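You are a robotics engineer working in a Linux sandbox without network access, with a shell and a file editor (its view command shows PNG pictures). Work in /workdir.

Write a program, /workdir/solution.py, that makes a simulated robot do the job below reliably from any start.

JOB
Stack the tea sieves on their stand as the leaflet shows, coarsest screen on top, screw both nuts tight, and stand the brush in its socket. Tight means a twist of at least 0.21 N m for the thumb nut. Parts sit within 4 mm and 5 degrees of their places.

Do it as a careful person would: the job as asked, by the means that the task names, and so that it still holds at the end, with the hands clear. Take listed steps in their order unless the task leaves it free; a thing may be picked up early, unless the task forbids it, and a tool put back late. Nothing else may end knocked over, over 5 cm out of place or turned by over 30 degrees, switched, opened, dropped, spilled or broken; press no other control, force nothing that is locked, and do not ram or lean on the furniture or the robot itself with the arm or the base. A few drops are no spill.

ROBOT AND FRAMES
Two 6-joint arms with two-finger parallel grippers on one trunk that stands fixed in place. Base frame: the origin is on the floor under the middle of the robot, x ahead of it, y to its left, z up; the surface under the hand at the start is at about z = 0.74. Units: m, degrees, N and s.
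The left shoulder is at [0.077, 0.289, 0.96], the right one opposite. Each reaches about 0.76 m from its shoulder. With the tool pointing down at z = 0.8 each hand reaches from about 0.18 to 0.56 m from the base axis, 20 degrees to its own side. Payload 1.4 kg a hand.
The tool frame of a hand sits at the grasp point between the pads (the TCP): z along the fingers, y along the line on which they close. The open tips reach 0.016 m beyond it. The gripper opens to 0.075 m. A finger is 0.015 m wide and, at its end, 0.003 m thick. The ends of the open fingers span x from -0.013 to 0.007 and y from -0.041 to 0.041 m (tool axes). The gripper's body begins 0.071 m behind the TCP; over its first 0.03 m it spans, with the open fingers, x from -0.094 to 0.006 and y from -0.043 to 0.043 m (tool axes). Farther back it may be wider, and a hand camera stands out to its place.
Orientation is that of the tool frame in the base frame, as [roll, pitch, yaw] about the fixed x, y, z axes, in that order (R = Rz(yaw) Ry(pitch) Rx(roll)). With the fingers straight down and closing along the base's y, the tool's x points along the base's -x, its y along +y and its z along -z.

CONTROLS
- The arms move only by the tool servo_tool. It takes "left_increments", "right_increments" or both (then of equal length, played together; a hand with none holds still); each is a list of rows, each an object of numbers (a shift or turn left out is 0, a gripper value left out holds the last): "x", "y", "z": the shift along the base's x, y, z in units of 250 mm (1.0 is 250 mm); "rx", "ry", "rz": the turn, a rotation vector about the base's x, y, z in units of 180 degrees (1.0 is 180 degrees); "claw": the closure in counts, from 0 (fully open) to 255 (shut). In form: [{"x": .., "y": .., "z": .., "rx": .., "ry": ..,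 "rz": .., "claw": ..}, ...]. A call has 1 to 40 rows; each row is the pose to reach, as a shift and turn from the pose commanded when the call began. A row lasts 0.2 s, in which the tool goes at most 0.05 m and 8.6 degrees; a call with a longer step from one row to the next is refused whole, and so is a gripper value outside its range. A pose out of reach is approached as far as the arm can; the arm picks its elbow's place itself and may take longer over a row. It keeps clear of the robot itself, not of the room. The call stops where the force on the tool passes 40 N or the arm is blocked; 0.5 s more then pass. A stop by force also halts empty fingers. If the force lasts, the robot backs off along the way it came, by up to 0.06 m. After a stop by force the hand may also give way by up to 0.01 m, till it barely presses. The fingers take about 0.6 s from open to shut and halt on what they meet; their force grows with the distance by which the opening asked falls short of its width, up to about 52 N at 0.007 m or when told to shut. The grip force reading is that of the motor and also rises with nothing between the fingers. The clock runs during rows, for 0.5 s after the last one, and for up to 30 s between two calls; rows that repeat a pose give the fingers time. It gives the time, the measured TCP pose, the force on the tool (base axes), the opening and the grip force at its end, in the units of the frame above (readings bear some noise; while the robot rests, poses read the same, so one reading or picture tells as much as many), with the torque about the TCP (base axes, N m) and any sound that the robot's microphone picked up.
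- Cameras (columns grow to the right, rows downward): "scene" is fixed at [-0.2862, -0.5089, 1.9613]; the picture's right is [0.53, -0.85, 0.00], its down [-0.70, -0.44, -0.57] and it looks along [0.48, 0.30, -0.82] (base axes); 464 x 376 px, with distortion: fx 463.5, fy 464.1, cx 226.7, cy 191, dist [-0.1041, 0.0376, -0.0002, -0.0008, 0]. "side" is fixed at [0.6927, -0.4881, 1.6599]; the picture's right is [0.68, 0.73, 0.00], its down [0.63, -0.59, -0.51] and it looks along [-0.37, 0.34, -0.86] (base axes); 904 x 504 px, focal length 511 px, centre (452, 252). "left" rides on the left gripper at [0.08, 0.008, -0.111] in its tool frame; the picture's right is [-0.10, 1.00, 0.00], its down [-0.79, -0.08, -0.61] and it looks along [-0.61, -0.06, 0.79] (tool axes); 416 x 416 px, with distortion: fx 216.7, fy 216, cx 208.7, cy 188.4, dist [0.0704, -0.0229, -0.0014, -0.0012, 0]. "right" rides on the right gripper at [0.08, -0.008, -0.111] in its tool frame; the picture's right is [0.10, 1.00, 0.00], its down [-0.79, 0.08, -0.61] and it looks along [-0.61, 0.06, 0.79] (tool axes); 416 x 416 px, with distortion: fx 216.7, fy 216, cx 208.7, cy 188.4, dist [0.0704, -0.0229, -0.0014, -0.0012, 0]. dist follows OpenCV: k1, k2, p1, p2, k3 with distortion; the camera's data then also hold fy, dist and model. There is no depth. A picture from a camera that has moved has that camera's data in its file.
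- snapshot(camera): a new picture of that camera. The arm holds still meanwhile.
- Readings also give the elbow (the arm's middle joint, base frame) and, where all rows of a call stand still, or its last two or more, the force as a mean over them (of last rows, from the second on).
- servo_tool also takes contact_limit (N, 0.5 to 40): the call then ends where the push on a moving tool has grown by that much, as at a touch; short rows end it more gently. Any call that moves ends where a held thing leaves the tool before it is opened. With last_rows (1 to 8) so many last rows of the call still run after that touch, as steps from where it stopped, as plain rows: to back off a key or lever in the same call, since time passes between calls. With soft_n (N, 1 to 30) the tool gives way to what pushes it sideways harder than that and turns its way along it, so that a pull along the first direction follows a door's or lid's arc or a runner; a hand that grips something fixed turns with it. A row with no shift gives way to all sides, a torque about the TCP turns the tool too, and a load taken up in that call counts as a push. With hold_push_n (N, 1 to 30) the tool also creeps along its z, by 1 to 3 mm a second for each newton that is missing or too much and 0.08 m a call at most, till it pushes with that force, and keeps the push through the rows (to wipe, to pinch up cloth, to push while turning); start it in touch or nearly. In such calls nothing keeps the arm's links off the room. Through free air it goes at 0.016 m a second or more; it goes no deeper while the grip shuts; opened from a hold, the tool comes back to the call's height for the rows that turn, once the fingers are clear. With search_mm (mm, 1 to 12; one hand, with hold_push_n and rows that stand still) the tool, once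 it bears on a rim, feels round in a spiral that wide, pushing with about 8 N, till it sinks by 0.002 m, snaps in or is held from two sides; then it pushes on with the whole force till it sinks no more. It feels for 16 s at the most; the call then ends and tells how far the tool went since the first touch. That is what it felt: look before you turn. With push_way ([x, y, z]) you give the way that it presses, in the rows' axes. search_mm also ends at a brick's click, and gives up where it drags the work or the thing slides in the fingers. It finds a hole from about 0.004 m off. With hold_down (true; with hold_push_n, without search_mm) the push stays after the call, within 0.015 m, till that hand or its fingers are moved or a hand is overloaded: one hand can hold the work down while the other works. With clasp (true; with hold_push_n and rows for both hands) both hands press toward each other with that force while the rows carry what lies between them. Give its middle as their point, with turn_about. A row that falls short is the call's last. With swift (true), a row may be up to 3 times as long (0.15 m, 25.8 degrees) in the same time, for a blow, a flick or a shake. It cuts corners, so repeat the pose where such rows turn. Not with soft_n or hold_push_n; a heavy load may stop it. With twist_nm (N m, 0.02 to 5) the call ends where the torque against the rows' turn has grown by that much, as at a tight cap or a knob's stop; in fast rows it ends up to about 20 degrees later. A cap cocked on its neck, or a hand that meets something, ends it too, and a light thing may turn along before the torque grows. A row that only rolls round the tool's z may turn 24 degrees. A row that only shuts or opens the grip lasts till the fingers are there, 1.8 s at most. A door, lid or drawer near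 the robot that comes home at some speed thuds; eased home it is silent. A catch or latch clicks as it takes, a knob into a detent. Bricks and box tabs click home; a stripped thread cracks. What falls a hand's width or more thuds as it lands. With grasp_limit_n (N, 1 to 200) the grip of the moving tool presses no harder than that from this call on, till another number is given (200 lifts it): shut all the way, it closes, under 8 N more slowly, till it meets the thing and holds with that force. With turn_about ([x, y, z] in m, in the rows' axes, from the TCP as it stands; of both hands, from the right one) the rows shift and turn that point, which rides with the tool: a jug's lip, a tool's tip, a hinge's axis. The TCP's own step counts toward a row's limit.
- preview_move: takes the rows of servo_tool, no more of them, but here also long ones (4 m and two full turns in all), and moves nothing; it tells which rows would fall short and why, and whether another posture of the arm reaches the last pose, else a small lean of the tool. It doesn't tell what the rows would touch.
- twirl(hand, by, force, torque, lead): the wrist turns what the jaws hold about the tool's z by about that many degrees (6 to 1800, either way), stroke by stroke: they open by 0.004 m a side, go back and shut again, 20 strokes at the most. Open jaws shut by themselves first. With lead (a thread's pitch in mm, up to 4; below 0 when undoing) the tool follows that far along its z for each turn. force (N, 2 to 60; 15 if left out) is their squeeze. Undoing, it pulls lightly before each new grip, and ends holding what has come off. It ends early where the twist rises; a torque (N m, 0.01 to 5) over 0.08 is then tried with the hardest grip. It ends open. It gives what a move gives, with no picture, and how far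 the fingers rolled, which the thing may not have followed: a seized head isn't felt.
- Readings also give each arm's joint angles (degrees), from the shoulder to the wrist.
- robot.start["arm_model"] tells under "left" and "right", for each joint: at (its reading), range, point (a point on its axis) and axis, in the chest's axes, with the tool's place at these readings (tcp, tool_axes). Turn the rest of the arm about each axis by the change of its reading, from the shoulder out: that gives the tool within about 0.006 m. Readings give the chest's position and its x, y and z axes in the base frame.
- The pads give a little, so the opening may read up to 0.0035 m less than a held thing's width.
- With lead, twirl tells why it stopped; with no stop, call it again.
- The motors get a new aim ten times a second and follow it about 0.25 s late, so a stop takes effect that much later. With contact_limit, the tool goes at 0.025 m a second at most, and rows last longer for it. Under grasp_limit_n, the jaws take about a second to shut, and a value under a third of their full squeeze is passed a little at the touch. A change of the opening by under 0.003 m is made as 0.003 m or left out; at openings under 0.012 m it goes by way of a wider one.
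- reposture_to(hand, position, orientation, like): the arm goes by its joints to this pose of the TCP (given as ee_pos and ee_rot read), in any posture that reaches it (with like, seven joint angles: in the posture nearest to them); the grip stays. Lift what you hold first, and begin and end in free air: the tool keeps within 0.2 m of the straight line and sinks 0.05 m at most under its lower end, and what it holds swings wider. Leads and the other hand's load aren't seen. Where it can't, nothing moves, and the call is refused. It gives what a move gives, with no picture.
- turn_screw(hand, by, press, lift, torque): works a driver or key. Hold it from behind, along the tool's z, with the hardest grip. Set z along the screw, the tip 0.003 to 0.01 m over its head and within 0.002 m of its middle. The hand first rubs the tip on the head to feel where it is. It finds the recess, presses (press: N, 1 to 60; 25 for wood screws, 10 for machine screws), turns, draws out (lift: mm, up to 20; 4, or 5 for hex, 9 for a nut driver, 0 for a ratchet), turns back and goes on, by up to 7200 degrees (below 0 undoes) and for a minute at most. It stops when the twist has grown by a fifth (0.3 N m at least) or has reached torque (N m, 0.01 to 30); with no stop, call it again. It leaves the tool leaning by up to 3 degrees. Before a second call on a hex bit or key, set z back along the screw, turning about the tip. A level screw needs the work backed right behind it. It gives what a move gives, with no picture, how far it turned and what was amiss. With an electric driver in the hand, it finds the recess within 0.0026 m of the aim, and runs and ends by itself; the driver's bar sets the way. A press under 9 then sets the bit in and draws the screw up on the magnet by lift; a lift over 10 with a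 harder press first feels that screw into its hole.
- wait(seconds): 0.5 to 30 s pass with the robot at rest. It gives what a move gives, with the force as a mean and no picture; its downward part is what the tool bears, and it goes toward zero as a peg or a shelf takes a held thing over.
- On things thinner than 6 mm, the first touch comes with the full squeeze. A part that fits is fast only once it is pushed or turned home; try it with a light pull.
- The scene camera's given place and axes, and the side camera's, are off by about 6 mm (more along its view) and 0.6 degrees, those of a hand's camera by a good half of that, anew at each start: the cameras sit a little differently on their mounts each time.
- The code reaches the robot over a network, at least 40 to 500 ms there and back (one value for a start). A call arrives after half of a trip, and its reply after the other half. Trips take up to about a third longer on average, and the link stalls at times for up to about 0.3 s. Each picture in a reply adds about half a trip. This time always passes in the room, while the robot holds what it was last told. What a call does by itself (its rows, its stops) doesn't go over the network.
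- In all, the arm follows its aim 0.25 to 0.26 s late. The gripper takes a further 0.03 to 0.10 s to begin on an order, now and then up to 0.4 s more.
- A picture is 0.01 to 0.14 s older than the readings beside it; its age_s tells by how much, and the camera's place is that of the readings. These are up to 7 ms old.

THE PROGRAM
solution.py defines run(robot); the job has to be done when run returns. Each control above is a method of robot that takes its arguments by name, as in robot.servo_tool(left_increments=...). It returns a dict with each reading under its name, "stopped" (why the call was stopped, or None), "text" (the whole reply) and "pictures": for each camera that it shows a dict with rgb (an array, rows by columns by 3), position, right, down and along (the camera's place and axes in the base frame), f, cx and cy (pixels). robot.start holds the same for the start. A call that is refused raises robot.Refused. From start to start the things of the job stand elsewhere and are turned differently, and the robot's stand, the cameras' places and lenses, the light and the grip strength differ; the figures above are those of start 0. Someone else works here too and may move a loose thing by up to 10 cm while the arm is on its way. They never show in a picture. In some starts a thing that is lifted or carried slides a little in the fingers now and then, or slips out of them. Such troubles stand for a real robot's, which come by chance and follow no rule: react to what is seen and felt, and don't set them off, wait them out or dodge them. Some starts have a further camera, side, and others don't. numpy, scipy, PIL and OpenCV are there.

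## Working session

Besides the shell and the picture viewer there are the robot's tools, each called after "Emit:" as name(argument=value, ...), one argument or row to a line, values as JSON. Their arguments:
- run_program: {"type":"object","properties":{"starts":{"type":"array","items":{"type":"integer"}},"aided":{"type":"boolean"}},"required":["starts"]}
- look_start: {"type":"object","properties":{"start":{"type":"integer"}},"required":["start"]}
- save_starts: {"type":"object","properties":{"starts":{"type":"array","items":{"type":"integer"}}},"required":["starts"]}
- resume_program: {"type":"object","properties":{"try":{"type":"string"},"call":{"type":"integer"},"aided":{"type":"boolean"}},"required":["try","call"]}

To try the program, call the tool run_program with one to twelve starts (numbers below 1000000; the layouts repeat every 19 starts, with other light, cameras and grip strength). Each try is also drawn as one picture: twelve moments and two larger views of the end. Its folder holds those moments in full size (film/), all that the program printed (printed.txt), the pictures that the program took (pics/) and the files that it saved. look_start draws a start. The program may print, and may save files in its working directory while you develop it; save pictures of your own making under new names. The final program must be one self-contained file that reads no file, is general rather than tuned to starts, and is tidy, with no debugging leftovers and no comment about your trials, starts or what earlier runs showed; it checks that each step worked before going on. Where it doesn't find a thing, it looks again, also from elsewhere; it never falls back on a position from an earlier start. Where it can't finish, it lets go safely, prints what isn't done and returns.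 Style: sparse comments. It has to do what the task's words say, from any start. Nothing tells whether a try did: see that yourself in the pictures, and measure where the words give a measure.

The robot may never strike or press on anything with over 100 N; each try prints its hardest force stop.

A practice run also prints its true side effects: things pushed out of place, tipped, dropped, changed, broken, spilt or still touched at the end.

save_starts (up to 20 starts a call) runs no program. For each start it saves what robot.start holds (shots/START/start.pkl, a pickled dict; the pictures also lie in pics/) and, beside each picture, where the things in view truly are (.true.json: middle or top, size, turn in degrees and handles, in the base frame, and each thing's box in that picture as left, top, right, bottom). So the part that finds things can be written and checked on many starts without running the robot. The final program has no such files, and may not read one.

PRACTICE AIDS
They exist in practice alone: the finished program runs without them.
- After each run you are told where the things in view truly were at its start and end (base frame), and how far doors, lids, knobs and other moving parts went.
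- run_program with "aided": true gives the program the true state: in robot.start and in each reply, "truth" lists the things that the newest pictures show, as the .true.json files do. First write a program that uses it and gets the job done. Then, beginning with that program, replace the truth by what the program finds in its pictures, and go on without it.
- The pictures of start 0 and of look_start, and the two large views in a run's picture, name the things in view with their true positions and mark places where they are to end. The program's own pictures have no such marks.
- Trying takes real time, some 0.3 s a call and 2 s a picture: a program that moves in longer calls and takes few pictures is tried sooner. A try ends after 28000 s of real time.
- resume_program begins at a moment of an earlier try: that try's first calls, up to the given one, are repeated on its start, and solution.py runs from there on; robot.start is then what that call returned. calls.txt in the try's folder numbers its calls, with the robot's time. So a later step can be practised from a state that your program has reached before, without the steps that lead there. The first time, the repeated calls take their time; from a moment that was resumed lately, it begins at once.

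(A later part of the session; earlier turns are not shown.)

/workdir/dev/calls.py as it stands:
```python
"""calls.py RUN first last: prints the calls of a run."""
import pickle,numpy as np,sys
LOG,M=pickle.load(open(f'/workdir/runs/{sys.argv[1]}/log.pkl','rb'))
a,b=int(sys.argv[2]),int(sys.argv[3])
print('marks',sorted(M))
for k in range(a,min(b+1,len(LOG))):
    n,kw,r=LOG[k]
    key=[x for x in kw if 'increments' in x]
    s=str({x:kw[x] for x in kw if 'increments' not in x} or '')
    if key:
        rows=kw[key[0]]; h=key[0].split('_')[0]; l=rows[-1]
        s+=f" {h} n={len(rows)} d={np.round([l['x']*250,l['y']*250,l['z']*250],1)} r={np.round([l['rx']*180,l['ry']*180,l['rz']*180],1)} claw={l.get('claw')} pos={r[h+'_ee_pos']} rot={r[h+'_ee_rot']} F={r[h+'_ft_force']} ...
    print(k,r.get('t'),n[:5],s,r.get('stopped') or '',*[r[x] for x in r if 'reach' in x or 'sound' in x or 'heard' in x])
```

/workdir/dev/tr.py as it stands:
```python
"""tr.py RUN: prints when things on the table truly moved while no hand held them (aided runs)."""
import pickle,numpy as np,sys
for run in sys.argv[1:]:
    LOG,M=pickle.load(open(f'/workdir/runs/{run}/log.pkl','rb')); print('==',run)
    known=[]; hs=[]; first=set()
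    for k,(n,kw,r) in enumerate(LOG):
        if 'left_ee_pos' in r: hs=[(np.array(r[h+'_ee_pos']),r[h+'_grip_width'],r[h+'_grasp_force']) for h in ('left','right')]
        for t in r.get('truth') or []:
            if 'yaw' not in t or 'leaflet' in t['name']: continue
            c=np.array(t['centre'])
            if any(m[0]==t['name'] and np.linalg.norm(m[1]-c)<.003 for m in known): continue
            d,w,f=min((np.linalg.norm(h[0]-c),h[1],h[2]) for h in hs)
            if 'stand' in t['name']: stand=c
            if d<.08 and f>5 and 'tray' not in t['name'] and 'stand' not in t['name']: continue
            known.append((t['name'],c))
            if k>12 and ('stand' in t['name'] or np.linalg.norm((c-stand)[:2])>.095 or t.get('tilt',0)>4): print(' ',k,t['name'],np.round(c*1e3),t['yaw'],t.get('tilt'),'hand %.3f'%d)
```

Emit:
run_program(
  starts=[44,45,46,56,57,58,59,60,61,62,63,64],
  aided=true,
)

```text
start 44: the program ran to its end; ended at 923 s after 494 calls; force stops 0; side effects: none; picture: runs/021_start44/film.png
truly, at the start (base frame, m): sieve stand middle [0.429, 0.137, 0.825], turned -93.0 degrees; catch pan middle [0.455, 0.483, 0.759], turned 88.0 degrees; sieve ring middle [0.323, 0.486, 0.765], turned 88.0 degrees; fine screen middle [0.319, -0.23, 0.756], turned 100.0 degrees; sieve ring middle [0.319, 0.354, 0.765], turned 88.0 degrees; medium screen middle [0.421, -0.085, 0.756], turned 120.0 degrees; sieve ring middle [0.451, 0.351, 0.765], turned 88.0 degrees; coarse screen middle [0.297, -0.107, 0.756], turned 140.0 degrees; sieve lid middle [0.442, -0.208, 0.761], turned 100.0 degrees; clamp bar middle [0.31, 0.14, 0.761], turned -90.0 degrees; screen brush middle [0.254, 0.055, 0.794], turned 90.0 degrees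; thumb nut middle [0.255, 0.215, 0.752], turned 90.0 degrees; thumb nut middle [0.255, 0.145, 0.752], turned 90.0 degrees; screen tray middle [0.37, -0.158, 0.746], turned -80.0 degrees; clamp tray middle [0.285, 0.14, 0.752], turned -90.0 degrees; ring tray middle [0.387, 0.419, 0.746], turned -92.0 degrees
truly, at the end (base frame, m): sieve stand middle [0.429, 0.137, 0.825], turned -94.0 degrees; catch pan middle [0.428, 0.136, 0.765], turned -27.0 degrees; sieve ring middle [0.428, 0.136, 0.861], turned 19.0 degrees; fine screen middle [0.428, 0.135, 0.795], turned 152.0 degrees; sieve ring middle [0.427, 0.136, 0.827], turned 17.0 degrees; medium screen middle [0.429, 0.136, 0.829], turned 143.0 degrees; sieve ring middle [0.427, 0.136, 0.793], turned -7.0 degrees; coarse screen middle [0.429, 0.136, 0.863], turned 172.0 degrees; sieve lid middle [0.429, 0.137, 0.891], turned 138.0 degrees; clamp bar middle [0.428, 0.137, 0.891], turned -93.0 degrees; screen brush middle [0.377, 0.061, 0.801], turned -1.0 degrees; thumb nut middle [0.434, 0.216, 0.904], turned -161.0 degrees; thumb nut middle [0.424, 0.057, 0.904], turned -17.0 degrees; ring tray middle [0.387, 0.419, 0.746], turned -92.0 degrees; screen tray middle [0.37, -0.158, 0.746], turned -80.0 degrees; clamp tray middle [0.284, 0.139, 0.752], turned -90.0 degrees
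491 DONE
calls 494 real 4273

start 45: the program ran to its end; ended at 974 s after 461 calls; force stops 0; side effects: none; picture: runs/021_start45/film.png
truly, at the start (base frame, m): sieve stand middle [0.501, 0.154, 0.825], turned -83.0 degrees; catch pan middle [0.501, 0.491, 0.759], turned 90.0 degrees; sieve ring middle [0.369, 0.491, 0.765], turned 90.0 degrees; fine screen middle [0.373, -0.202, 0.756], turned 89.0 degrees; sieve ring middle [0.369, 0.359, 0.765], turned 90.0 degrees; medium screen middle [0.5, -0.078, 0.756], turned 109.0 degrees; sieve ring middle [0.501, 0.359, 0.765], turned 90.0 degrees; coarse screen middle [0.374, -0.076, 0.756], turned 129.0 degrees; sieve lid middle [0.497, -0.203, 0.761], turned 89.0 degrees; clamp bar middle [0.357, 0.152, 0.761], turned -91.0 degrees; screen brush middle [0.3, 0.067, 0.794], turned 89.0 degrees; thumb nut middle [0.303, 0.227, 0.752], turned 89.0 degrees; thumb nut middle [0.302, 0.157, 0.752], turned 89.0 degrees; clamp tray middle [0.332, 0.152, 0.752], turned -91.0 degrees; screen tray middle [0.436, -0.14, 0.746], turned -91.0 degrees; ring tray middle [0.435, 0.425, 0.746], turned -90.0 degrees
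truly, at the end (base frame, m): sieve stand middle [0.5, 0.154, 0.825], turned -83.0 degrees; catch pan middle [0.5, 0.153, 0.765], turned -5.0 degrees; sieve ring middle [0.5, 0.154, 0.827], turned -20.0 degrees; fine screen middle [0.501, 0.154, 0.795], turned 145.0 degrees; sieve ring middle [0.5, 0.153, 0.793], turned 3.0 degrees; medium screen middle [0.501, 0.154, 0.829], turned 142.0 degrees; sieve ring middle [0.5, 0.153, 0.861], turned 74.0 degrees; coarse screen middle [0.5, 0.153, 0.863], turned 151.0 degrees; sieve lid middle [0.501, 0.154, 0.891], turned 127.0 degrees; clamp bar middle [0.501, 0.155, 0.891], turned -83.0 degrees; screen brush middle [0.462, 0.071, 0.801], turned 48.0 degrees; thumb nut middle [0.491, 0.233, 0.904], turned 87.0 degrees; thumb nut middle [0.51, 0.074, 0.904], turned 12.0 degrees; ring tray middle [0.435, 0.425, 0.746], turned -90.0 degrees; clamp tray middle [0.331, 0.15, 0.752], turned -91.0 degrees; screen tray middle [0.436, -0.14, 0.746], turned -91.0 degrees
188 Trying again, as the bar slipped out of the fingers
458 DONE
calls 461 real 4258

start 46: the program ran to its end; ended at 1030 s after 509 calls; force stops 0; side effects: none; picture: runs/021_start46/film.png
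truly, at the start (base frame, m): sieve stand middle [0.562, 0.155, 0.825], turned -92.0 degrees; catch pan middle [0.551, 0.491, 0.759], turned 90.0 degrees; sieve ring middle [0.419, 0.491, 0.765], turned 90.0 degrees; fine screen middle [0.429, -0.215, 0.756], turned 91.0 degrees; sieve ring middle [0.419, 0.359, 0.765], turned 90.0 degrees; medium screen middle [0.551, -0.087, 0.756], turned 111.0 degrees; sieve ring middle [0.551, 0.359, 0.765], turned 90.0 degrees; coarse screen middle [0.426, -0.09, 0.756], turned 131.0 degrees; sieve lid middle [0.554, -0.211, 0.761], turned 91.0 degrees; clamp bar middle [0.403, 0.155, 0.761], turned -86.0 degrees; screen brush middle [0.354, 0.066, 0.794], turned 94.0 degrees; thumb nut middle [0.343, 0.225, 0.752], turned 94.0 degrees; thumb nut middle [0.348, 0.156, 0.752], turned 94.0 degrees; clamp tray middle [0.378, 0.153, 0.752], turned -86.0 degrees; screen tray middle [0.49, -0.151, 0.746], turned -89.0 degrees; ring tray middle [0.485, 0.425, 0.746], turned -90.0 degrees
truly, at the end (base frame, m): sieve stand middle [0.562, 0.155, 0.825], turned -92.0 degrees; catch pan middle [0.563, 0.155, 0.765], turned -15.0 degrees; sieve ring middle [0.563, 0.155, 0.827], turned -7.0 degrees; fine screen middle [0.565, 0.154, 0.795], turned 132.0 degrees; sieve ring middle [0.563, 0.154, 0.793], turned 15.0 degrees; medium screen middle [0.564, 0.155, 0.829], turned 137.0 degrees; sieve ring middle [0.563, 0.155, 0.861], turned 50.0 degrees; coarse screen middle [0.562, 0.155, 0.863], turned 164.0 degrees; sieve lid middle [0.563, 0.155, 0.891], turned 144.0 degrees; clamp bar middle [0.562, 0.154, 0.891], turned -92.0 degrees; screen brush middle [0.511, 0.078, 0.801], turned 65.0 degrees; thumb nut middle [0.565, 0.235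, 0.904], turned 92.0 degrees; thumb nut middle [0.559, 0.075, 0.904], turned 57.0 degrees; ring tray middle [0.485, 0.425, 0.746], turned -90.0 degrees; clamp tray middle [0.378, 0.151, 0.752], turned -86.0 degrees; screen tray middle [0.49, -0.151, 0.746], turned -89.0 degrees
506 DONE
calls 509 real 4877

start 56: the program ran to its end; ended at 353 s after 214 calls; force stops 0; side effects: none; picture: runs/021_start56/film.png
truly, at the start (base frame, m): sieve stand middle [0.547, 0.028, 0.825], turned -85.0 degrees; catch pan middle [0.551, 0.391, 0.759], turned 90.0 degrees; sieve ring middle [0.419, 0.391, 0.765], turned 90.0 degrees; fine screen middle [0.424, -0.31, 0.756], turned 92.0 degrees; sieve ring middle [0.419, 0.259, 0.765], turned 90.0 degrees; medium screen middle [0.545, -0.181, 0.756], turned 112.0 degrees; sieve ring middle [0.551, 0.259, 0.765], turned 90.0 degrees; coarse screen middle [0.419, -0.185, 0.756], turned 132.0 degrees; sieve lid middle [0.548, -0.305, 0.761], turned 92.0 degrees; clamp bar middle [0.41, 0.04, 0.761], turned -90.0 degrees; screen brush middle [0.354, -0.045, 0.794], turned 90.0 degrees; thumb nut middle [0.355, 0.115, 0.752], turned 90.0 degrees; thumb nut middle [0.355, 0.045, 0.752], turned 90.0 degrees; clamp tray middle [0.385, 0.04, 0.752], turned -90.0 degrees; screen tray middle [0.484, -0.246, 0.746], turned -88.0 degrees; ring tray middle [0.485, 0.325, 0.746], turned -90.0 degrees
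truly, at the end (base frame, m): sieve stand middle [0.547, 0.028, 0.825], turned -85.0 degrees; catch pan middle [0.547, 0.029, 0.765], turned -4.0 degrees; sieve ring middle [0.547, 0.028, 0.861], turned 48.0 degrees; fine screen middle [0.55, 0.029, 0.795], turned 125.0 degrees; sieve ring middle [0.548, 0.028, 0.827], turned 40.0 degrees; medium screen middle [0.549, 0.028, 0.829], turned 120.0 degrees; sieve ring middle [0.548, 0.029, 0.793], turned 8.0 degrees; coarse screen middle [0.548, 0.029, 0.863], turned 149.0 degrees; sieve lid middle [0.548, 0.028, 0.891], turned 126.0 degrees; clamp bar middle [0.41, 0.04, 0.761], turned -90.0 degrees; screen brush middle [0.354, -0.045, 0.794], turned 90.0 degrees; thumb nut middle [0.355, 0.115, 0.752], turned 90.0 degrees; thumb nut middle [0.355, 0.045, 0.752], turned 90.0 degrees; ring tray middle [0.485, 0.325, 0.746], turned -90.0 degrees; screen tray middle [0.484, -0.246, 0.746], turned -88.0 degrees
213 Trying again, as the bar is out of reach
213 Trying again, as the bar is out of reach
213 Trying again, as the bar is out of reach
213 Trying again, as the bar is out of reach
213 Trying again, as the bar is out of reach
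213 Trying again, as the bar is out of reach
213 Trying again, as the bar is out of reach
213 STOPPED, as the bar is out of reach. Not done: 5
calls 214 real 1094

start 57: the program ran to its end; ended at 902 s after 450 calls; force stops 0; side effects: none; picture: runs/021_start57/film.png
truly, at the start (base frame, m): sieve stand middle [0.464, 0.011, 0.825], turned -92.0 degrees; catch pan middle [0.451, 0.341, 0.759], turned 90.0 degrees; sieve ring middle [0.319, 0.341, 0.765], turned 90.0 degrees; fine screen middle [0.33, -0.378, 0.756], turned 89.0 degrees; sieve ring middle [0.319, 0.209, 0.765], turned 90.0 degrees; medium screen middle [0.458, -0.255, 0.756], turned 109.0 degrees; sieve ring middle [0.451, 0.209, 0.765], turned 90.0 degrees; coarse screen middle [0.333, -0.252, 0.756], turned 129.0 degrees; sieve lid middle [0.454, -0.38, 0.761], turned 89.0 degrees; clamp bar middle [0.304, -0.043, 0.761], turned -92.0 degrees; screen brush middle [0.245, -0.126, 0.794], turned 88.0 degrees; thumb nut middle [0.252, 0.034, 0.752], turned 88.0 degrees; thumb nut middle [0.25, -0.036, 0.752], turned 88.0 degrees; clamp tray middle [0.279, -0.042, 0.752], turned -92.0 degrees; screen tray middle [0.394, -0.317, 0.746], turned -91.0 degrees; ring tray middle [0.385, 0.275, 0.746], turned -90.0 degrees
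truly, at the end (base frame, m): sieve stand middle [0.464, 0.012, 0.825], turned -92.0 degrees; catch pan middle [0.464, 0.012, 0.765], turned 24.0 degrees; sieve ring middle [0.464, 0.011, 0.827], turned -16.0 degrees; fine screen middle [0.465, 0.011, 0.795], turned 79.0 degrees; sieve ring middle [0.464, 0.012, 0.861], turned 69.0 degrees; medium screen middle [0.466, 0.012, 0.829], turned 118.0 degrees; sieve ring middle [0.464, 0.012, 0.793], turned 60.0 degrees; coarse screen middle [0.466, 0.013, 0.863], turned 109.0 degrees; sieve lid middle [0.466, 0.012, 0.891], turned 139.0 degrees; clamp bar middle [0.465, 0.011, 0.891], turned -92.0 degrees; screen brush middle [0.414, -0.065, 0.801], turned 160.0 degrees; thumb nut middle [0.466, 0.092, 0.904], turned -172.0 degrees; thumb nut middle [0.461, -0.068, 0.904], turned -32.0 degrees; screen tray middle [0.394, -0.317, 0.746], turned -91.0 degrees; ring tray middle [0.385, 0.275, 0.746], turned -90.0 degrees; green t-shirt middle [0.567, 0.552, 0.777], its own corners (two of the hem, then the upper outer ends) [[0.557, 0.469, 0.742], [0.539, 0.559, 0.742], [0.668, 0.569, 0.741], [0.492, 0.495, 0.741]], the middle of its top edge [0.636, 0.64, 0.747], 17% lying open
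447 DONE
calls 450 real 4040

start 58: the program ran to its end; ended at 972 s after 496 calls; force stops 0; side effects: none; picture: runs/021_start58/film.png
truly, at the start (base frame, m): sieve stand middle [0.442, 0.083, 0.825], turned -93.0 degrees; catch pan middle [0.464, 0.429, 0.759], turned 86.0 degrees; sieve ring middle [0.333, 0.439, 0.765], turned 86.0 degrees; fine screen middle [0.318, -0.268, 0.756], turned 22.0 degrees; sieve ring middle [0.323, 0.307, 0.765], turned 86.0 degrees; medium screen middle [0.448, -0.127, 0.756], turned 110.0 degrees; sieve ring middle [0.454, 0.297, 0.765], turned 86.0 degrees; coarse screen middle [0.322, -0.127, 0.756], turned 130.0 degrees; sieve lid middle [0.447, -0.252, 0.761], turned 90.0 degrees; clamp bar middle [0.31, 0.09, 0.761], turned -90.0 degrees; screen brush middle [0.254, 0.005, 0.794], turned 90.0 degrees; thumb nut middle [0.255, 0.165, 0.752], turned 90.0 degrees; thumb nut middle [0.255, 0.095, 0.752], turned 90.0 degrees; clamp tray middle [0.285, 0.09, 0.752], turned -90.0 degrees; ring tray middle [0.394, 0.368, 0.746], turned -94.0 degrees; screen tray middle [0.385, -0.19, 0.746], turned -90.0 degrees
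truly, at the end (base frame, m): sieve stand middle [0.442, 0.083, 0.825], turned -93.0 degrees; catch pan middle [0.441, 0.083, 0.765], turned -18.0 degrees; sieve ring middle [0.442, 0.082, 0.861], turned 31.0 degrees; fine screen middle [0.442, 0.083, 0.795], turned -39.0 degrees; sieve ring middle [0.441, 0.083, 0.827], turned 49.0 degrees; medium screen middle [0.442, 0.083, 0.829], turned 135.0 degrees; sieve ring middle [0.44, 0.083, 0.793], turned -4.0 degrees; coarse screen middle [0.443, 0.082, 0.863], turned 137.0 degrees; sieve lid middle [0.442, 0.082, 0.891], turned 125.0 degrees; clamp bar middle [0.441, 0.083, 0.891], turned -93.0 degrees; screen brush middle [0.391, 0.007, 0.801], turned 7.0 degrees; thumb nut middle [0.438, 0.003, 0.904], turned -22.0 degrees; thumb nut middle [0.446, 0.163, 0.904], turned -172.0 degrees; ring tray middle [0.394, 0.368, 0.746], turned -94.0 degrees; screen tray middle [0.385, -0.19, 0.746], turned -90.0 degrees; clamp tray middle [0.286, 0.09, 0.752], turned -90.0 degrees
209 Trying again, as the bar slipped out of the fingers
493 DONE
calls 496 real 4502

start 59: the program ran to its end; ended at 868 s after 447 calls; force stops 0; side effects: none; picture: runs/021_start59/film.png
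truly, at the start (base frame, m): sieve stand middle [0.556, 0.157, 0.825], turned -83.0 degrees; catch pan middle [0.55, 0.484, 0.759], turned 90.0 degrees; sieve ring middle [0.418, 0.485, 0.765], turned 90.0 degrees; fine screen middle [0.418, -0.195, 0.756], turned 87.0 degrees; sieve ring middle [0.418, 0.353, 0.765], turned 90.0 degrees; medium screen middle [0.55, -0.077, 0.756], turned 107.0 degrees; sieve ring middle [0.55, 0.352, 0.765], turned 90.0 degrees; coarse screen middle [0.425, -0.07, 0.756], turned 127.0 degrees; sieve lid middle [0.542, -0.202, 0.761], turned 87.0 degrees; clamp bar middle [0.41, 0.14, 0.761], turned -90.0 degrees; screen brush middle [0.354, 0.055, 0.794], turned 90.0 degrees; thumb nut middle [0.355, 0.215, 0.752], turned 90.0 degrees; thumb nut middle [0.355, 0.145, 0.752], turned 90.0 degrees; clamp tray middle [0.385, 0.14, 0.752], turned -90.0 degrees; screen tray middle [0.484, -0.136, 0.746], turned -93.0 degrees; ring tray middle [0.484, 0.418, 0.746], turned -90.0 degrees
truly, at the end (base frame, m): sieve stand middle [0.556, 0.157, 0.825], turned -83.0 degrees; catch pan middle [0.556, 0.156, 0.765], turned -3.0 degrees; sieve ring middle [0.556, 0.156, 0.827], turned 6.0 degrees; sieve ring middle [0.556, 0.156, 0.793], turned 27.0 degrees; medium screen middle [0.556, 0.156, 0.829], turned 136.0 degrees; sieve ring middle [0.556, 0.156, 0.861], turned 54.0 degrees; coarse screen middle [0.556, 0.157, 0.863], turned 143.0 degrees; sieve lid middle [0.556, 0.157, 0.891], turned 126.0 degrees; clamp bar middle [0.556, 0.157, 0.891], turned -82.0 degrees; screen brush middle [0.519, 0.073, 0.801], turned 61.0 degrees; thumb nut middle [0.546, 0.236, 0.904], turned 85.0 degrees; thumb nut middle [0.566, 0.077, 0.904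], turned 66.0 degrees; ring tray middle [0.484, 0.418, 0.746], turned -90.0 degrees; clamp tray middle [0.384, 0.138, 0.752], turned -90.0 degrees; screen tray middle [0.484, -0.136, 0.746], turned -93.0 degrees
444 DONE
calls 447 real 4010

start 60: the program ran to its end; ended at 998 s after 524 calls; force stops 0; side effects: none; picture: runs/021_start60/film.png
truly, at the start (base frame, m): sieve stand middle [0.512, 0.105, 0.825], turned 91.0 degrees; catch pan middle [0.502, 0.432, 0.759], turned 86.0 degrees; sieve ring middle [0.37, 0.441, 0.765], turned 86.0 degrees; fine screen middle [0.367, -0.278, 0.756], turned 88.0 degrees; sieve ring middle [0.362, 0.309, 0.765], turned 86.0 degrees; medium screen middle [0.496, -0.156, 0.756], turned 108.0 degrees; sieve ring middle [0.494, 0.301, 0.765], turned 86.0 degrees; coarse screen middle [0.371, -0.153, 0.756], turned 128.0 degrees; sieve lid middle [0.492, -0.281, 0.761], turned 88.0 degrees; clamp bar middle [0.354, 0.077, 0.761], turned -91.0 degrees; screen brush middle [0.296, -0.007, 0.794], turned 89.0 degrees; thumb nut middle [0.3, 0.153, 0.752], turned 89.0 degrees; thumb nut middle [0.299, 0.083, 0.752], turned 89.0 degrees; clamp tray middle [0.329, 0.078, 0.752], turned -91.0 degrees; ring tray middle [0.432, 0.371, 0.746], turned -94.0 degrees; screen tray middle [0.432, -0.217, 0.746], turned -92.0 degrees
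truly, at the end (base frame, m): sieve stand middle [0.512, 0.105, 0.825], turned 91.0 degrees; catch pan middle [0.513, 0.104, 0.765], turned -16.0 degrees; sieve ring middle [0.514, 0.106, 0.861], turned 30.0 degrees; fine screen middle [0.514, 0.106, 0.795], turned 142.0 degrees; sieve ring middle [0.514, 0.106, 0.827], turned 23.0 degrees; medium screen middle [0.514, 0.106, 0.829], turned 116.0 degrees; sieve ring middle [0.513, 0.105, 0.793], turned 3.0 degrees; coarse screen middle [0.514, 0.106, 0.863], turned 147.0 degrees; sieve lid middle [0.514, 0.107, 0.891], turned 125.0 degrees; clamp bar middle [0.511, 0.106, 0.891], turned -89.0 degrees; screen brush middle [0.558, 0.183, 0.801], turned 108.0 degrees; thumb nut middle [0.513, 0.025, 0.904], turned -26.0 degrees; thumb nut middle [0.511, 0.185, 0.904], turned 100.0 degrees; ring tray middle [0.432, 0.371, 0.746], turned -94.0 degrees; screen tray middle [0.432, -0.217, 0.746], turned -92.0 degrees; clamp tray middle [0.328, 0.078, 0.752], turned -91.0 degrees
63 Trying again, as the fine screen is not where it was
490 Trying again, as the brush doesn't sit right
523 DONE
calls 524 real 4515

start 61: the program ran to its end; ended at 865 s after 449 calls; force stops 0; side effects: none; picture: runs/021_start61/film.png
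truly, at the start (base frame, m): sieve stand middle [0.443, 0.03, 0.825], turned -85.0 degrees; catch pan middle [0.449, 0.396, 0.759], turned 90.0 degrees; sieve ring middle [0.317, 0.396, 0.765], turned 90.0 degrees; fine screen middle [0.329, -0.303, 0.756], turned 92.0 degrees; sieve ring middle [0.317, 0.264, 0.765], turned 90.0 degrees; medium screen middle [0.45, -0.174, 0.756], turned 112.0 degrees; sieve ring middle [0.449, 0.264, 0.765], turned 90.0 degrees; coarse screen middle [0.324, -0.178, 0.756], turned 132.0 degrees; sieve lid middle [0.453, -0.298, 0.761], turned 92.0 degrees; clamp bar middle [0.31, 0.04, 0.761], turned -90.0 degrees; screen brush middle [0.254, -0.045, 0.794], turned 90.0 degrees; thumb nut middle [0.255, 0.115, 0.752], turned 90.0 degrees; thumb nut middle [0.255, 0.045, 0.752], turned 90.0 degrees; screen tray middle [0.389, -0.238, 0.746], turned -88.0 degrees; clamp tray middle [0.285, 0.04, 0.752], turned -90.0 degrees; ring tray middle [0.383, 0.33, 0.746], turned -90.0 degrees
truly, at the end (base frame, m): sieve stand middle [0.443, 0.03, 0.825], turned -86.0 degrees; catch pan middle [0.443, 0.029, 0.765], turned -2.0 degrees; sieve ring middle [0.445, 0.029, 0.861], turned 27.0 degrees; fine screen middle [0.444, 0.031, 0.795], turned 174.0 degrees; sieve ring middle [0.444, 0.03, 0.793], turned 33.0 degrees; medium screen middle [0.445, 0.031, 0.829], turned 117.0 degrees; sieve ring middle [0.444, 0.03, 0.827], turned 15.0 degrees; coarse screen middle [0.445, 0.03, 0.863], turned 140.0 degrees; sieve lid middle [0.445, 0.029, 0.891], turned 134.0 degrees; clamp bar middle [0.444, 0.029, 0.891], turned -86.0 degrees; screen brush middle [0.402, -0.051, 0.801], turned -1.0 degrees; thumb nut middle [0.449, -0.05, 0.904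], turned -26.0 degrees; thumb nut middle [0.437, 0.11, 0.904], turned -163.0 degrees; ring tray middle [0.383, 0.33, 0.746], turned -90.0 degrees; screen tray middle [0.389, -0.238, 0.746], turned -88.0 degrees; green t-shirt middle [0.567, 0.603, 0.777], its own corners (two of the hem, then the upper outer ends) [[0.557, 0.519, 0.742], [0.539, 0.61, 0.742], [0.668, 0.619, 0.741], [0.492, 0.545, 0.741]], the middle of its top edge [0.636, 0.691, 0.747], 17% lying open
446 DONE
calls 449 real 3896

start 62: the program ran to its end; ended at 1086 s after 513 calls; force stops 0; side effects: none; picture: runs/021_start62/film.png
truly, at the start (base frame, m): sieve stand middle [0.593, 0.024, 0.825], turned -82.0 degrees; catch pan middle [0.601, 0.391, 0.759], turned 90.0 degrees; sieve ring middle [0.469, 0.391, 0.765], turned 90.0 degrees; fine screen middle [0.467, -0.319, 0.756], turned -91.0 degrees; sieve ring middle [0.469, 0.259, 0.765], turned 90.0 degrees; medium screen middle [0.598, -0.178, 0.756], turned 108.0 degrees; sieve ring middle [0.601, 0.259, 0.765], turned 90.0 degrees; coarse screen middle [0.472, -0.174, 0.756], turned 128.0 degrees; sieve lid middle [0.593, -0.303, 0.761], turned 88.0 degrees; clamp bar middle [0.46, 0.054, 0.761], turned -89.0 degrees; screen brush middle [0.405, -0.032, 0.794], turned 91.0 degrees; thumb nut middle [0.404, 0.128, 0.752], turned 91.0 degrees; thumb nut middle [0.405, 0.058, 0.752], turned 91.0 degrees; clamp tray middle [0.435, 0.053, 0.752], turned -89.0 degrees; screen tray middle [0.533, -0.239, 0.746], turned -92.0 degrees; ring tray middle [0.535, 0.325, 0.746], turned -90.0 degrees
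truly, at the end (base frame, m): sieve stand middle [0.593, 0.023, 0.825], turned -82.0 degrees; catch pan middle [0.592, 0.024, 0.765], turned 32.0 degrees; sieve ring middle [0.591, 0.023, 0.861], turned 34.0 degrees; fine screen middle [0.592, 0.024, 0.795], turned -50.0 degrees; sieve ring middle [0.591, 0.024, 0.793], turned 41.0 degrees; medium screen middle [0.592, 0.024, 0.829], turned 122.0 degrees; sieve ring middle [0.591, 0.023, 0.827], turned 62.0 degrees; coarse screen middle [0.592, 0.023, 0.863], turned 150.0 degrees; sieve lid middle [0.59, 0.023, 0.891], turned 117.0 degrees; clamp bar middle [0.592, 0.023, 0.891], turned -82.0 degrees; screen brush middle [0.557, -0.06, 0.801], turned 89.0 degrees; thumb nut middle [0.604, -0.056, 0.904], turned 45.0 degrees; thumb nut middle [0.581, 0.103, 0.904], turned 63.0 degrees; ring tray middle [0.535, 0.325, 0.746], turned -90.0 degrees; screen tray middle [0.533, -0.239, 0.746], turned -92.0 degrees
510 DONE
calls 513 real 5529

start 63: the program ran to its end; ended at 862 s after 461 calls; force stops 0; side effects: none; picture: runs/021_start63/film.png
truly, at the start (base frame, m): sieve stand middle [0.429, 0.136, 0.825], turned -93.0 degrees; catch pan middle [0.455, 0.483, 0.759], turned 88.0 degrees; sieve ring middle [0.323, 0.486, 0.765], turned 88.0 degrees; fine screen middle [0.319, -0.23, 0.756], turned 100.0 degrees; sieve ring middle [0.319, 0.354, 0.765], turned 88.0 degrees; medium screen middle [0.421, -0.085, 0.756], turned 120.0 degrees; sieve ring middle [0.451, 0.351, 0.765], turned 88.0 degrees; coarse screen middle [0.297, -0.107, 0.756], turned 140.0 degrees; sieve lid middle [0.442, -0.208, 0.761], turned 100.0 degrees; clamp bar middle [0.31, 0.14, 0.761], turned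 -90.0 degrees; screen brush middle [0.254, 0.055, 0.794], turned 90.0 degrees; thumb nut middle [0.255, 0.215, 0.752], turned 90.0 degrees; thumb nut middle [0.255, 0.145, 0.752], turned 90.0 degrees; clamp tray middle [0.285, 0.14, 0.752], turned -90.0 degrees; screen tray middle [0.37, -0.158, 0.746], turned -80.0 degrees; ring tray middle [0.387, 0.418, 0.746], turned -92.0 degrees
truly, at the end (base frame, m): sieve stand middle [0.429, 0.136, 0.825], turned -94.0 degrees; catch pan middle [0.428, 0.136, 0.765], turned -30.0 degrees; sieve ring middle [0.429, 0.135, 0.861], turned 20.0 degrees; fine screen middle [0.43, 0.136, 0.795], turned 156.0 degrees; sieve ring middle [0.428, 0.136, 0.827], turned 37.0 degrees; medium screen middle [0.43, 0.136, 0.829], turned 144.0 degrees; sieve ring middle [0.428, 0.136, 0.793], turned -9.0 degrees; coarse screen middle [0.43, 0.136, 0.863], turned 176.0 degrees; sieve lid middle [0.43, 0.136, 0.891], turned 134.0 degrees; clamp bar middle [0.429, 0.136, 0.891], turned -94.0 degrees; screen brush middle [0.377, 0.062, 0.801], turned 16.0 degrees; thumb nut middle [0.434, 0.216, 0.904], turned -158.0 degrees; thumb nut middle [0.424, 0.057, 0.904], turned -17.0 degrees; ring tray middle [0.387, 0.418, 0.746], turned -92.0 degrees; screen tray middle [0.37, -0.158, 0.746], turned -80.0 degrees; clamp tray middle [0.285, 0.14, 0.752], turned -90.0 degrees
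458 DONE
calls 461 real 4050

start 64: the program ran to its end; ended at 872 s after 500 calls; force stops 0; side effects: none; picture: runs/021_start64/film.png
truly, at the start (base frame, m): sieve stand middle [0.501, 0.154, 0.825], turned -83.0 degrees; catch pan middle [0.501, 0.491, 0.759], turned 90.0 degrees; sieve ring middle [0.369, 0.491, 0.765], turned 90.0 degrees; fine screen middle [0.373, -0.202, 0.756], turned 89.0 degrees; sieve ring middle [0.369, 0.359, 0.765], turned 90.0 degrees; medium screen middle [0.5, -0.078, 0.756], turned 109.0 degrees; sieve ring middle [0.501, 0.359, 0.765], turned 90.0 degrees; coarse screen middle [0.374, -0.077, 0.756], turned 129.0 degrees; sieve lid middle [0.497, -0.203, 0.761], turned 89.0 degrees; clamp bar middle [0.357, 0.152, 0.761], turned -91.0 degrees; screen brush middle [0.3, 0.067, 0.794], turned 89.0 degrees; thumb nut middle [0.303, 0.227, 0.752], turned 89.0 degrees; thumb nut middle [0.302, 0.157, 0.752], turned 89.0 degrees; clamp tray middle [0.332, 0.152, 0.752], turned -91.0 degrees; screen tray middle [0.436, -0.14, 0.746], turned -91.0 degrees; ring tray middle [0.435, 0.425, 0.746], turned -90.0 degrees
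truly, at the end (base frame, m): sieve stand middle [0.501, 0.154, 0.825], turned -84.0 degrees; catch pan middle [0.5, 0.154, 0.765], turned -15.0 degrees; sieve ring middle [0.499, 0.154, 0.861], turned 45.0 degrees; fine screen middle [0.501, 0.155, 0.795], turned 139.0 degrees; sieve ring middle [0.499, 0.155, 0.793], turned 3.0 degrees; medium screen middle [0.5, 0.154, 0.829], turned 141.0 degrees; sieve ring middle [0.499, 0.154, 0.827], turned 1.0 degrees; coarse screen middle [0.5, 0.154, 0.863], turned 164.0 degrees; sieve lid middle [0.499, 0.154, 0.891], turned 122.0 degrees; clamp bar middle [0.501, 0.155, 0.891], turned -84.0 degrees; screen brush middle [0.462, 0.071, 0.801], turned 49.0 degrees; thumb nut middle [0.492, 0.233, 0.904], turned 90.0 degrees; thumb nut middle [0.509, 0.074, 0.904], turned 82.0 degrees; ring tray middle [0.435, 0.425, 0.746], turned -90.0 degrees; clamp tray middle [0.33, 0.15, 0.752], turned -91.0 degrees; screen tray middle [0.436, -0.14, 0.746], turned -91.0 degrees
497 DONE
calls 500 real 4176
```

```bash
cd /workdir; export OMP_NUM_THREADS=1
python dev/tr.py 021_start{44,45,46,56,57,58,59,60,61,62,63,64} | grep -v "^==.*XX" | head -50; for s in 45 58; do grep -B4 -A3 "slipped" runs/021_start$s/trace.txt | cut -c1-160; done; python dev/calls.py 021_start45 183 190 | cut -c1-330; python dev/calls.py 021_start58 204 210 | cut -c1-330
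```

```text
== 021_start44
== 021_start45
  187 clamp bar [366. 135. 761.] -90.0 0 hand 0.108
== 021_start46
  205 sieve lid [424. -91. 761.] 111.0 0 hand 0.016
== 021_start56
== 021_start57
== 021_start58
  208 clamp bar [315.  68. 761.] -91.0 0 hand 0.142
== 021_start59
  158 sieve lid [423. -70. 761.] 109.0 0 hand 0.014
== 021_start60
  61 fine screen [ 384. -253.  756.] 88.0 0 hand 0.063
== 021_start61
== 021_start62
== 021_start63
  56 coarse screen [ 320. -127.  756.] 140.0 0 hand 0.116
== 021_start64
  56 coarse screen [ 384. -106.  756.] 129.0 0 hand 0.105
   @176 left True [0.1 0.2 0.2] tilt 0.3 0.96 - ('T', 501, 154, 891, 127.0, 0)
mark 176
@176 bar left [368. 153. 756.] tilt 22 az -91
   @186 held 0.0372 0.86 tilt 0.3 ('T', 354, 152, 794, -91.0, 0)
Trying again, as the bar slipped out of the fingers
@188 find bar
@191 bar left [376. 135. 754.] tilt 22 az -90
   @200 held 0.0372 0.89 tilt 0.3 ('T', 364, 136, 793, -90.0, 1)
   @197 left True [-0.2  1.1  0.4] tilt 0.5 0.93 0.93 ('T', 442, 82, 891, 125.0, 0)
mark 197
@197 bar left [301.  91. 756.] tilt 22 az -90
   @207 held 0.0369 0.90 tilt 0.4 ('T', 306, 91, 794, -90.0, 0)
Trying again, as the bar slipped out of the fingers
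@209 find bar
@212 bar left [305.  68. 754.] tilt 22 az -90
   @221 held 0.0371 0.91 tilt 1.3 ('T', 313, 68, 793, -91.0, 1)
marks [10, 35, 54, 73, 92, 112, 130, 151, 176, 215, 312, 405, 429]
183 325.6 servo  left n=4 d=[ -1.9   1.8 -20.5] r=[0.2 0.1 0.3] claw=None pos=[0.3535, 0.1605, 0.7725] rot=[-177.0, 20.6, 92.5] F=[0.9, -0.8, 1.0] M=[0.01, 0.02, 0.01] w=0.0559 
184 327.6 servo {'grasp_limit_n': 35} left n=2 d=[0. 0. 0.] r=[0. 0. 0.] claw=255 pos=[0.3527, 0.1605, 0.7711] rot=[-176.8, 20.5, 92.7] F=[1.0, 0.1, 1.3] M=[0.01, 0.08, -0.02] w=0.0372 
185 329.0 servo  left n=3 d=[ 1.7  0.3 36.5] r=[-0.1 -0.2 -0. ] claw=None pos=[0.3521, 0.161, 0.8039] rot=[-176.3, 20.3, 92.9] F=[-1.6, 0.8, -0.4] M=[-0.02, -0.01, -0.01] w=0.0372 
186 None snaps {'camera': 'left'} 
187 332.2 servo  left n=17 d=[145.3   2.8 140.5] r=[-0.  -0.2  7.2] claw=None pos=[0.3765, 0.1232, 0.8679] rot=[-176.6, 20.6, 92.6] F=[-5.0, 2.3, -0.1] M=[0.05, 0.03, 0.02] w=0.0 stopped in row 4 (left hand): the held thing left the tool; the commanded pose is now the measured one
188 333.2 repos {'hand': 'left', 'position': [0.37715371385450125, 0.12267607463645233, 0.8690363663658899], 'orientation': [-176.78915972899983, 20.766791648765793, 92.53086516876841], 'like': [26.0, 22.0, 0.0, 103.3, 47.6, 70.3, -60.8]} 
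189 334.9 servo {'grasp_limit_n': 200} left n=2 d=[0. 0. 0.] r=[0. 0. 0.] claw=0 pos=[0.3771, 0.123, 0.8684] rot=[-176.7, 20.6, 92.6] F=[0.2, 0.9, -0.7] M=[-0.01, -0.01, -0.01] w=0.075 
190 336.7 servo  left n=5 d=[-0.3 40.6 68.1] r=[22.  -2.6 -9.7] claw=None pos=[0.3756, 0.1642, 0.9347] rot=[-178.0, -1.1, 82.6] F=[-5.9, 4.1, -3.3] M=[-0.08, -0.08, 0.0] w=0.075 
marks [18, 41, 64, 88, 110, 132, 152, 171, 197, 239, 335, 438, 463]
204 326.3 servo  left n=5 d=[ -0.6   2.8 -20.9] r=[0.3 0.1 0.7] claw=None pos=[0.3013, 0.0796, 0.7838] rot=[179.1, 27.2, 92.3] F=[0.0, 0.7, 1.9] M=[0.04, 0.01, -0.05] w=0.0556 
205 328.2 servo {'grasp_limit_n': 35} left n=2 d=[0. 0. 0.] r=[0. 0. 0.] claw=255 pos=[0.2998, 0.0802, 0.783] rot=[179.4, 27.0, 92.4] F=[0.7, -1.2, 1.2] M=[0.05, 0.03, 0.06] w=0.0371 
206 329.6 servo  left n=3 d=[ 1.4 -1.1 37.5] r=[-0.4 -0.2 -0.1] claw=None pos=[0.2995, 0.0818, 0.8164] rot=[179.7, 26.8, 92.6] F=[1.1, -1.2, -2.0] M=[0.0, -0.01, 0.02] w=0.0369 
207 None snaps {'camera': 'left'} 
208 333.1 servo  left n=18 d=[138.4   0.3 139.8] r=[ 0.8 -1.3 -2.4] claw=None pos=[0.315, 0.0409, 0.9004] rot=[179.5, 27.6, 91.0] F=[3.8, -2.6, 0.2] M=[0.01, -0.01, 0.05] w=0.0 stopped in row 5 (left hand): the held thing left the tool; the commanded pose is now the measured one
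209 334.0 repos {'hand': 'left', 'position': [0.31580753911295034, 0.039913747324347965, 0.9018365286248382], 'orientation': [179.24606813102085, 27.894772441604456, 90.8564608336897], 'like': [41.2, 11.4, 0.0, 111.0, 37.9, 70.3, -44.2]} 
210 335.7 servo {'grasp_limit_n': 200} left n=2 d=[0. 0. 0.] r=[0. 0. 0.] claw=0 pos=[0.3155, 0.0403, 0.9011] rot=[179.4, 27.6, 90.9] F=[-0.9, 0.4, -0.4] M=[0.01, 0.01, 0.02] w=0.0751 
```

```bash
cd /workdir && wc -l src/*.py && cat build.sh
```

```text
  149 src/a_geom.py
  219 src/b_shapes.py
  171 src/c_vision.py
  332 src/d_world.py
  143 src/e_plan.py
  180 src/f_hand.py
  595 src/g_job.py
 1789 total
#!/bin/sh
# usage: build.sh out extra...
out=$1; shift
cat src/*.py "$@" > $out
```

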